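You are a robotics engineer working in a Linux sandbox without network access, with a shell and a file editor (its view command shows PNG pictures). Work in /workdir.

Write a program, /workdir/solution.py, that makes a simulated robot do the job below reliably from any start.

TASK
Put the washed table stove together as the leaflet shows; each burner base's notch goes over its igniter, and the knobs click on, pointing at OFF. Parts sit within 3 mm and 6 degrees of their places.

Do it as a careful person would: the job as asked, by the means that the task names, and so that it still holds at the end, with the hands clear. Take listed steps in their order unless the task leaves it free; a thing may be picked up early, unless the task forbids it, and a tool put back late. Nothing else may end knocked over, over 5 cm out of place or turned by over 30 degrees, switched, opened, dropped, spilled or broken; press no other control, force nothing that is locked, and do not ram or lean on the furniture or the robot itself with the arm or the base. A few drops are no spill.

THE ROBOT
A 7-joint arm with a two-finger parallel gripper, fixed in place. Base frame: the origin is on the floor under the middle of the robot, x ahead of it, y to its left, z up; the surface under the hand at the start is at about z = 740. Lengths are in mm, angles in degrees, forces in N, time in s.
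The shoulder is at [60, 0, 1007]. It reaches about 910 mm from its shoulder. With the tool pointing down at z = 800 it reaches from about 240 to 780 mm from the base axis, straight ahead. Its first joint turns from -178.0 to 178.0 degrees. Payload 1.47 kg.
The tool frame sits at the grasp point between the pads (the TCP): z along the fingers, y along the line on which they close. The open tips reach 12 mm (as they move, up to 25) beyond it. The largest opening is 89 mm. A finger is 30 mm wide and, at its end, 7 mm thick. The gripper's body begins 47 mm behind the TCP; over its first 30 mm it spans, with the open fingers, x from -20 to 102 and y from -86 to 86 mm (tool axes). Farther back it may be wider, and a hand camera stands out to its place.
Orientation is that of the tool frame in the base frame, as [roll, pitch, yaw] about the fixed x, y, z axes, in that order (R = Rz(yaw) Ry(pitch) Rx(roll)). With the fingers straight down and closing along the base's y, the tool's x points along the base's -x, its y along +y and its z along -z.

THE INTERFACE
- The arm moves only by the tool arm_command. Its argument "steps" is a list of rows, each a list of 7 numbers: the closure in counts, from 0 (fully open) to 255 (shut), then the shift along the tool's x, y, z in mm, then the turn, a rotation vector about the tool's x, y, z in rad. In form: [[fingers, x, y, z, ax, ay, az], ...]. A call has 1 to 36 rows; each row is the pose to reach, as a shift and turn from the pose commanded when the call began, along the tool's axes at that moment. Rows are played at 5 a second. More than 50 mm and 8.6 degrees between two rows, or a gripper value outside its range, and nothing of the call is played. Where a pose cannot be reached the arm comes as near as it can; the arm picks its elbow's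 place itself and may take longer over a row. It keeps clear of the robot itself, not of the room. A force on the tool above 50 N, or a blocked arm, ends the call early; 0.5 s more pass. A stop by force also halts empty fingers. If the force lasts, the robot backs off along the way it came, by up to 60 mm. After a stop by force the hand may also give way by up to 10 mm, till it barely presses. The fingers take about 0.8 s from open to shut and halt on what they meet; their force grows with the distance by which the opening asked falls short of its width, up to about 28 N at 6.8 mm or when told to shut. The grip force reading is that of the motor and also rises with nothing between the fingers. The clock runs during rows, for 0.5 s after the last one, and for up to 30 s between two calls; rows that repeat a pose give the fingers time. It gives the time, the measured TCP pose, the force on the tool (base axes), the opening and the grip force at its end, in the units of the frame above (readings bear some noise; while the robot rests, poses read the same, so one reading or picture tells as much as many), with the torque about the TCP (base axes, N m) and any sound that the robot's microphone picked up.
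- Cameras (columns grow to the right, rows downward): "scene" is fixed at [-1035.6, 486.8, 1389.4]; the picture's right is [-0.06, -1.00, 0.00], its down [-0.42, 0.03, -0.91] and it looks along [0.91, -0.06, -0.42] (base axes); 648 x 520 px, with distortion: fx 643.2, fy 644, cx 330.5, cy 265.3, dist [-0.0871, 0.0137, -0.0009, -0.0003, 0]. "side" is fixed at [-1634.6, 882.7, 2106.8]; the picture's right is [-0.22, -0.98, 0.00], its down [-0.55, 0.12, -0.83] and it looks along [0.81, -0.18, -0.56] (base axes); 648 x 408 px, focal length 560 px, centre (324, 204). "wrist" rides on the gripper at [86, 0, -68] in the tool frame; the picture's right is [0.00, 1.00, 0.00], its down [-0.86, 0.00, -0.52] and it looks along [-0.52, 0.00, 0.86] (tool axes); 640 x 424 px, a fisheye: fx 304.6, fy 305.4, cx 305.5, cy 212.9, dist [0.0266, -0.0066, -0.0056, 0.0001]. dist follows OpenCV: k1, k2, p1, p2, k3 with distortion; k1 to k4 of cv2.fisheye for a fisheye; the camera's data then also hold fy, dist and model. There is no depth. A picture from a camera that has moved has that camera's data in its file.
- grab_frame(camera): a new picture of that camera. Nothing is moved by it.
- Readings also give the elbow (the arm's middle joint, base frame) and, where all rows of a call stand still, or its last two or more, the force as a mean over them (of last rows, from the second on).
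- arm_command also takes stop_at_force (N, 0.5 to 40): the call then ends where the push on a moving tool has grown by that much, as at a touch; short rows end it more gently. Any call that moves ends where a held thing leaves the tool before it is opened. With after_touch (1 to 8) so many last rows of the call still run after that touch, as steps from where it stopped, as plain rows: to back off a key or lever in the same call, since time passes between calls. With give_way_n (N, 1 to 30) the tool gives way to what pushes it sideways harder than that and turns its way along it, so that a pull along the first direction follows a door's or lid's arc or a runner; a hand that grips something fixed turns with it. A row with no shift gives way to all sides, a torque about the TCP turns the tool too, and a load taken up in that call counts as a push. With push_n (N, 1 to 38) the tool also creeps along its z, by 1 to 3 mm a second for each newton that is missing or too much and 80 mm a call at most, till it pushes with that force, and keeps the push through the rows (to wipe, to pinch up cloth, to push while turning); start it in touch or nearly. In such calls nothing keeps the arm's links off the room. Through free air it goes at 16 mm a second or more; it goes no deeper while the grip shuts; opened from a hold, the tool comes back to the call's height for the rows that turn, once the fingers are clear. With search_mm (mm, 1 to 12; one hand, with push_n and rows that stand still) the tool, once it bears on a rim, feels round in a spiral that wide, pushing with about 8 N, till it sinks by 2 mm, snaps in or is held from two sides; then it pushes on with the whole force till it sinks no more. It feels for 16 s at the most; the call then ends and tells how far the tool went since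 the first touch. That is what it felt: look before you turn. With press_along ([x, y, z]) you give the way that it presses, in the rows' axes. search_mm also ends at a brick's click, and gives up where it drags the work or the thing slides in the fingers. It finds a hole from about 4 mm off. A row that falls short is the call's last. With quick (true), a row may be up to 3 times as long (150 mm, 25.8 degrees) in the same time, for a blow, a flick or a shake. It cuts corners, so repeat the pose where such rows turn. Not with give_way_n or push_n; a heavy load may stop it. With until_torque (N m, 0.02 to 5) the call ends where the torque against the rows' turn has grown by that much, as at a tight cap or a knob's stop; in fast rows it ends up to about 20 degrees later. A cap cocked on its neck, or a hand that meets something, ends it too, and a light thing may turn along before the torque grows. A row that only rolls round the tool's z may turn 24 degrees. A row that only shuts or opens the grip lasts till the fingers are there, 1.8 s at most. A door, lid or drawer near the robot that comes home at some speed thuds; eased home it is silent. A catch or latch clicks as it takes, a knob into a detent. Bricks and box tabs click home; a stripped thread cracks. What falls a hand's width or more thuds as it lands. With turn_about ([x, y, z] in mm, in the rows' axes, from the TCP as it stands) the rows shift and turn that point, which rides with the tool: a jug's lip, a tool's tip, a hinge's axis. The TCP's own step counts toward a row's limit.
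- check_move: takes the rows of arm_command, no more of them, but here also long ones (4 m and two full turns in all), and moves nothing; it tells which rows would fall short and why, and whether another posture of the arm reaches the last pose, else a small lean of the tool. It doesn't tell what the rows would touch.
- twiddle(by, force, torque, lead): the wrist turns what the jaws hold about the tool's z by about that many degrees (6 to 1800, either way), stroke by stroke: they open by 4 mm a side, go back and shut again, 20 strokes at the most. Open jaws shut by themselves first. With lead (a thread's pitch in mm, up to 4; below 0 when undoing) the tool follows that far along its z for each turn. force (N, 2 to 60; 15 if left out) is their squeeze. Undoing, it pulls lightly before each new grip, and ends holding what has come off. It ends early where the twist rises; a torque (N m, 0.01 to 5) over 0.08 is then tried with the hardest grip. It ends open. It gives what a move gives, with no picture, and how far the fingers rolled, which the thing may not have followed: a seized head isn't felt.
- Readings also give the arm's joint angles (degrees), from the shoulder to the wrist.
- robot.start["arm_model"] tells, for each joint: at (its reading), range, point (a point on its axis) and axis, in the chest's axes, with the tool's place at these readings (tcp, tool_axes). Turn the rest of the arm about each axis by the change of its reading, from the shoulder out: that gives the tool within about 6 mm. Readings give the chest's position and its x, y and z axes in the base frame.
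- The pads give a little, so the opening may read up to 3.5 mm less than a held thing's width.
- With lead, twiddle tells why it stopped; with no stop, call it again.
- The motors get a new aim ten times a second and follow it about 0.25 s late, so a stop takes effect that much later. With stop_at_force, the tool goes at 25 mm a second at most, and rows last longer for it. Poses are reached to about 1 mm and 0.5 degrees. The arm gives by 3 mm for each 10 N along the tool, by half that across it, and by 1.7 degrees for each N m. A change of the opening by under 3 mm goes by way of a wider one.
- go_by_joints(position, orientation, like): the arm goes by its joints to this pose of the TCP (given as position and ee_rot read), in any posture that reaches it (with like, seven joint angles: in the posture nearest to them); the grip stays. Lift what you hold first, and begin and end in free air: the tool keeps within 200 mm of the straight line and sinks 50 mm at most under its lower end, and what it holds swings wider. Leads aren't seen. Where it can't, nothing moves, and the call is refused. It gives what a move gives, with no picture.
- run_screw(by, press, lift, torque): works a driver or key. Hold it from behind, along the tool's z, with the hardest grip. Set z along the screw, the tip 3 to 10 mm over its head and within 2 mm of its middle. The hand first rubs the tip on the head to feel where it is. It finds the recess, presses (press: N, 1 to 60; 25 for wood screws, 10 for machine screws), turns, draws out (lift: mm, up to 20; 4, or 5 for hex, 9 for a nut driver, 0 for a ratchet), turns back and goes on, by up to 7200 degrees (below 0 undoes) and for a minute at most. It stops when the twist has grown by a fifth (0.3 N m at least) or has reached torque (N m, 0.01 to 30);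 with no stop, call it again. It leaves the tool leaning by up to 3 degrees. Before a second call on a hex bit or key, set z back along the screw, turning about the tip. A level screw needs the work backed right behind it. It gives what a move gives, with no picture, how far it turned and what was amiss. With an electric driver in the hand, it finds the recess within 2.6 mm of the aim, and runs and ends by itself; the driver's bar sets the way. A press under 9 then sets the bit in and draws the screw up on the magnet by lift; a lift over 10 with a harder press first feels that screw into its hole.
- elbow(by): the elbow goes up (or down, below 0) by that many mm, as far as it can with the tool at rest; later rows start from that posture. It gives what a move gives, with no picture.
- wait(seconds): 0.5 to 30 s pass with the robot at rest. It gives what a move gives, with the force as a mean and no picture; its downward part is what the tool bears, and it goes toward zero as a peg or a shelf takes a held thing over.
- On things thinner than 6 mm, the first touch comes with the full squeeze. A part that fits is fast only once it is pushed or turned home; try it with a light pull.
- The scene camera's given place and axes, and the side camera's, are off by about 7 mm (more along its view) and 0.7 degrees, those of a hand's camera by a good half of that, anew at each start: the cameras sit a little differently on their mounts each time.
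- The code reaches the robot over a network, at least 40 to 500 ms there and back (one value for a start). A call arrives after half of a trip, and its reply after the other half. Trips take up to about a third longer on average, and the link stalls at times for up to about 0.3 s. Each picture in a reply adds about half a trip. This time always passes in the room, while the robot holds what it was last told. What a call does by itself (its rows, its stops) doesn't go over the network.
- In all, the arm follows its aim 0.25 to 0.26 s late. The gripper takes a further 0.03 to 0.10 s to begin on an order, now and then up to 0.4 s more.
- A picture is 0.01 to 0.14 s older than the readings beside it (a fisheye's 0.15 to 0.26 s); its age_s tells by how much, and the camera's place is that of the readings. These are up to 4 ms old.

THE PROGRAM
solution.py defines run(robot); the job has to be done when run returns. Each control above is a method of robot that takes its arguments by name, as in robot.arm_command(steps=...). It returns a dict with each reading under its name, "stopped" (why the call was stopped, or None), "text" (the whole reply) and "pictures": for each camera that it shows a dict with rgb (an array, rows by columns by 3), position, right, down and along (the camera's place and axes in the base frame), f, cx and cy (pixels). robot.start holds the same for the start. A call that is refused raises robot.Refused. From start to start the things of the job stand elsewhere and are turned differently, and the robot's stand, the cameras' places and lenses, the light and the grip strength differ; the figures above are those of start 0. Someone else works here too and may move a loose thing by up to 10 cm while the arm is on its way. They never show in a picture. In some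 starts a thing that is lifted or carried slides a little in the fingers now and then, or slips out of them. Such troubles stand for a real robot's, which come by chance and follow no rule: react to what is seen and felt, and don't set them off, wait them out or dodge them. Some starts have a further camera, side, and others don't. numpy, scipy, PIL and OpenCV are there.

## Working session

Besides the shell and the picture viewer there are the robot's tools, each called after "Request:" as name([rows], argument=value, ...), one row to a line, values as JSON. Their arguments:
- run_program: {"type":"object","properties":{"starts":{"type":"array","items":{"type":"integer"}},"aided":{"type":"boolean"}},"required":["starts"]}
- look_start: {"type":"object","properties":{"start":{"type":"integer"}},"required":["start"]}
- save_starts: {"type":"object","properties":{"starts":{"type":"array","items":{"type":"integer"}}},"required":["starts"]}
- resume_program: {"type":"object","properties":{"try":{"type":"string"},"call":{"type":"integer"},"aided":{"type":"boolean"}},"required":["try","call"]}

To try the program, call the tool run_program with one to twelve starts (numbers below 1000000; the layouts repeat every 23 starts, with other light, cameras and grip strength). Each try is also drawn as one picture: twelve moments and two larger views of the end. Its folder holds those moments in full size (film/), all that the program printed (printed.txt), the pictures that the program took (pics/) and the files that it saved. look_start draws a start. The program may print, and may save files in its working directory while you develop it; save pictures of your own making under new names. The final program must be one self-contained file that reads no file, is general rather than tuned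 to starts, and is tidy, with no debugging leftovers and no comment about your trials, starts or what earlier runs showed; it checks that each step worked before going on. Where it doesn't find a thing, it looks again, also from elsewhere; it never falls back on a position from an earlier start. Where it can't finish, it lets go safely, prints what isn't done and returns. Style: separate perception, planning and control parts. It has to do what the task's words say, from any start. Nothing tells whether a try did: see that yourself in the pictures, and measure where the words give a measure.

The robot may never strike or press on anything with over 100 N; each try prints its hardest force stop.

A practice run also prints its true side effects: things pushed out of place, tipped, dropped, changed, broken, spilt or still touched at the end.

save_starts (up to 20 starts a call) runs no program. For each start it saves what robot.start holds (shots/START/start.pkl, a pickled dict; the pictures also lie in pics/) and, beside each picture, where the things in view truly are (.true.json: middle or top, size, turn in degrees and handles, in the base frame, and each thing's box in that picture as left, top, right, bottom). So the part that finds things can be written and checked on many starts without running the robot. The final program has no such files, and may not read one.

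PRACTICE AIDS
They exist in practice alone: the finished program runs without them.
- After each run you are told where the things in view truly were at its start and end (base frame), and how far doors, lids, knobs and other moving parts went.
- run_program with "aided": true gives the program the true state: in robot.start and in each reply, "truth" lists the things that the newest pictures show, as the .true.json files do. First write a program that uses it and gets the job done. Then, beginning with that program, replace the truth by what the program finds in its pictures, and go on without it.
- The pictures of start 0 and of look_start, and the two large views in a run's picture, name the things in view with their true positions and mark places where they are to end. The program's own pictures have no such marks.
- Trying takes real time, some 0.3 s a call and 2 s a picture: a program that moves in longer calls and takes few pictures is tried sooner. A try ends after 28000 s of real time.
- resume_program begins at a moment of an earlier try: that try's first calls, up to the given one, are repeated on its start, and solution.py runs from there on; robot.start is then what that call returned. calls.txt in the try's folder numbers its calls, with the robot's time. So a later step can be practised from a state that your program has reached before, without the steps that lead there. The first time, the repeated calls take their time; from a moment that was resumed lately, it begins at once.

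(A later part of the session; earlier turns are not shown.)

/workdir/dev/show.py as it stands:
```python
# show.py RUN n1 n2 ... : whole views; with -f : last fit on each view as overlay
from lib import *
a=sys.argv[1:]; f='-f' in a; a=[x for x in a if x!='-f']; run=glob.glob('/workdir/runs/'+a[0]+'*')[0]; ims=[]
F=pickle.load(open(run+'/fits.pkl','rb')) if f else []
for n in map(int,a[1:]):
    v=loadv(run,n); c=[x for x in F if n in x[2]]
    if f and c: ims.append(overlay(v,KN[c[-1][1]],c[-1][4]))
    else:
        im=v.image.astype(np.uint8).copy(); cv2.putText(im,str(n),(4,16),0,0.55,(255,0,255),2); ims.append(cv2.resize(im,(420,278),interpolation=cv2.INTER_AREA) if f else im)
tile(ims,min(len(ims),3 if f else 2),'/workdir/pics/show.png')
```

Request:
run_program(starts=[0,3,5], aided=true)

```text
start 0: the program crashed; ended at 466 s after 236 calls; force stops 0; side effects: none; picture: runs/012_start0/film.png
truly, at the start (base frame, mm): table stove middle [297.0, 466.0, 783.0], turned -45.0 degrees; drip pan middle [-122.0, 671.0, 755.0], turned -167.0 degrees; large burner base middle [22.0, 627.0, 756.0], turned -156.0 degrees; large flame ring middle [136.0, 667.0, 754.0], turned -44.0 degrees; large burner cap middle [195.0, 727.0, 755.0], turned -44.0 degrees; wire grate middle [60.0, 792.0, 773.0], turned -44.0 degrees; drip pan middle [494.0, 127.0, 755.0], turned 51.0 degrees; small burner base middle [447.0, 244.0, 756.0], turned -22.0 degrees; small flame ring middle [656.0, 383.0, 746.0], turned -93.0 degrees; small burner cap middle [528.0, 283.0, 755.0], turned -135.0 degrees; wire grate middle [632.0, 223.0, 773.0], turned -47.0 degrees; gas knob middle [78.0, 446.0, 752.0], turned -161.0 degrees; gas knob middle [388.0,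 189.0, 760.0], turned -77.0 degrees; small burner board middle [545.0, 204.0, 744.0], turned -47.0 degrees
truly, at the end (base frame, mm): table stove middle [297.0, 466.0, 783.0], turned -45.0 degrees; drip pan middle [241.0, 549.0, 813.0], turned 164.0 degrees; large burner base middle [240.0, 548.0, 820.0], turned -45.0 degrees; large flame ring middle [241.0, 548.0, 829.0], turned -90.0 degrees; large burner cap middle [241.0, 547.0, 836.0], turned -58.0 degrees; wire grate middle [239.0, 549.0, 831.0], turned -135.0 degrees; drip pan middle [379.0, 410.0, 813.0], turned 82.0 degrees; small burner base middle [379.0, 409.0, 820.0], turned -43.0 degrees; small flame ring middle [380.0, 411.0, 832.0], turned -108.0 degrees; small burner cap middle [557.0, 336.0, 755.0], turned -135.0 degrees; wire grate middle [632.0, 223.0, 773.0], turned -47.0 degrees; gas knob middle [156.0, 464.0, 821.0], turned -46.0 degrees; gas knob middle [388.0, 189.0, 760.0], turned -77.0 degrees; large burner board middle [39.0, 706.0, 744.0], turned -44.0 degrees; table stove leaflet middle [536.0, 663.0, 873.0], turned -39.0 degrees
Traceback (most recent call last):
  File "solution.py", line 1443, in run
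    job.put(kind, side)
    ~~~~~~~^^^^^^^^^^^^
  File "solution.py", line 1431, in put
    self.set_down(part, side, self.fetch(part, side))
    ~~~~~~~~~~~~~^^^^^^^^^^^^^^^^^^^^^^^^^^^^^^^^^^^^
  File "solution.py", line 1415, in set_down
    touched = arm.probe(raised(goal, -10), 22, 1.0)
  File "solution.py", line 1242, in probe
    self._check_arrival(goal)
    ~~~~~~~~~~~~~~~~~~~^^^^^^
  File "solution.py", line 1222, in _check_arrival
    raise Trouble("the arm fell short of its aim")
<run_path>.Trouble: the arm fell short of its aim

During handling of the above exception, another exception occurred:

Traceback (most recent call last):
  File "solution.py", line 1446, in run
    job.arm.grip(job.arm.opening + 12); job.arm.follow([raised(job.arm.aim, 30)])
                                        ~~~~~~~~~~~~~~^^^^^^^^^^^^^^^^^^^^^^^^^^^
  File "solution.py", line 1233, in follow
    self._check_arrival(rows[-1])
    ~~~~~~~~~~~~~~~~~~~^^^^^^^^^^
  File "solution.py", line 1222, in _check_arrival
    raise Trouble("the arm fell short of its aim")
<run_path>.Trouble: the arm fell short of its aim

start 3: the program ran to its end; ended at 463 s after 288 calls; force stops 0; side effects: none; picture: runs/012_start3/film.png
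truly, at the start (base frame, mm): table stove middle [289.0, 461.0, 783.0], turned -44.0 degrees; drip pan middle [-91.0, 670.0, 755.0], turned -102.0 degrees; large burner base middle [78.0, 614.0, 756.0], turned -70.0 degrees; large flame ring middle [139.0, 675.0, 754.0], turned -45.0 degrees; large burner cap middle [198.0, 734.0, 755.0], turned -45.0 degrees; wire grate middle [64.0, 800.0, 773.0], turned -45.0 degrees; drip pan middle [506.0, 117.0, 755.0], turned -45.0 degrees; small burner base middle [445.0, 248.0, 756.0], turned -20.0 degrees; small flame ring middle [540.0, 279.0, 754.0], turned -73.0 degrees; small burner cap middle [611.0, 361.0, 755.0], turned 123.0 degrees; wire grate middle [677.0, 201.0, 773.0], turned -60.0 degrees; gas knob middle [-13.0, 553.0, 760.0], turned -136.0 degrees; gas knob middle [371.0, 198.0, 760.0], turned -142.0 degrees; small burner board middle [544.0, 212.0, 744.0], turned -45.0 degrees
truly, at the end (base frame, mm): table stove middle [289.0, 461.0, 783.0], turned -44.0 degrees; drip pan middle [232.0, 543.0, 813.0], turned -131.0 degrees; large burner base middle [232.0, 543.0, 820.0], turned -46.0 degrees; large flame ring middle [232.0, 544.0, 829.0], turned -120.0 degrees; large burner cap middle [231.0, 543.0, 836.0], turned -59.0 degrees; wire grate middle [232.0, 544.0, 831.0], turned -44.0 degrees; drip pan middle [372.0, 406.0, 813.0], turned 1.0 degrees; small burner base middle [372.0, 406.0, 820.0], turned -42.0 degrees; small flame ring middle [373.0, 407.0, 829.0], turned -58.0 degrees; small burner cap middle [372.0, 407.0, 836.0], turned 140.0 degrees; wire grate middle [372.0, 406.0, 831.0], turned 46.0 degrees; gas knob middle [148.0, 457.0, 821.0], turned -45.0 degrees; gas knob middle [288.0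, 320.0, 821.0], turned -44.0 degrees; small burner board middle [544.0, 212.0, 744.0], turned -45.0 degrees

start 5: the program ran to its end; ended at 406 s after 245 calls; force stops 0; side effects: none; picture: runs/012_start5/film.png
truly, at the start (base frame, mm): table stove middle [367.0, 396.0, 783.0], turned -45.0 degrees; drip pan middle [-19.0, 583.0, 755.0], turned -144.0 degrees; large burner base middle [131.0, 555.0, 756.0], turned -148.0 degrees; large flame ring middle [209.0, 604.0, 754.0], turned -45.0 degrees; large burner cap middle [269.0, 663.0, 755.0], turned -45.0 degrees; wire grate middle [135.0, 729.0, 773.0], turned -45.0 degrees; drip pan middle [645.0, 67.0, 755.0], turned -31.0 degrees; small burner base middle [527.0, 161.0, 756.0], turned 66.0 degrees; small flame ring middle [304.0, 214.0, 746.0], turned 131.0 degrees; small burner cap middle [624.0, 292.0, 755.0], turned -43.0 degrees; wire grate middle [752.0, 257.0, 771.0], turned -135.0 degrees; gas knob middle [42.0, 488.0, 760.0], turned 128.0 degrees; gas knob middle [486.0, 65.0, 760.0], turned -81.0 degrees; small burner board middle [611.0, 136.0, 744.0], turned -43.0 degrees
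truly, at the end (base frame, mm): table stove middle [367.0, 396.0, 783.0], turned -45.0 degrees; drip pan middle [311.0, 479.0, 813.0], turned -175.0 degrees; large burner base middle [311.0, 478.0, 820.0], turned -43.0 degrees; large flame ring middle [148.0, 576.0, 754.0], turned -48.0 degrees; large burner cap middle [312.0, 479.0, 835.0], turned -60.0 degrees; wire grate middle [136.0, 724.0, 773.0], turned -45.0 degrees; drip pan middle [450.0, 340.0, 813.0], turned 3.0 degrees; small burner base middle [450.0, 339.0, 820.0], turned -45.0 degrees; small flame ring middle [301.0, 216.0, 746.0], turned 129.0 degrees; small burner cap middle [450.0, 340.0, 835.0], turned 3.0 degrees; wire grate middle [749.0, 259.0, 771.0], turned -130.0 degrees; gas knob middle [226.0, 393.0, 822.0], turned -46.0 degrees; gas knob middle [365.0, 255.0, 821.0], turned -45.0 degrees; small burner board middle [611.0, 136.0, 744.0], turned -43.0 degrees
```

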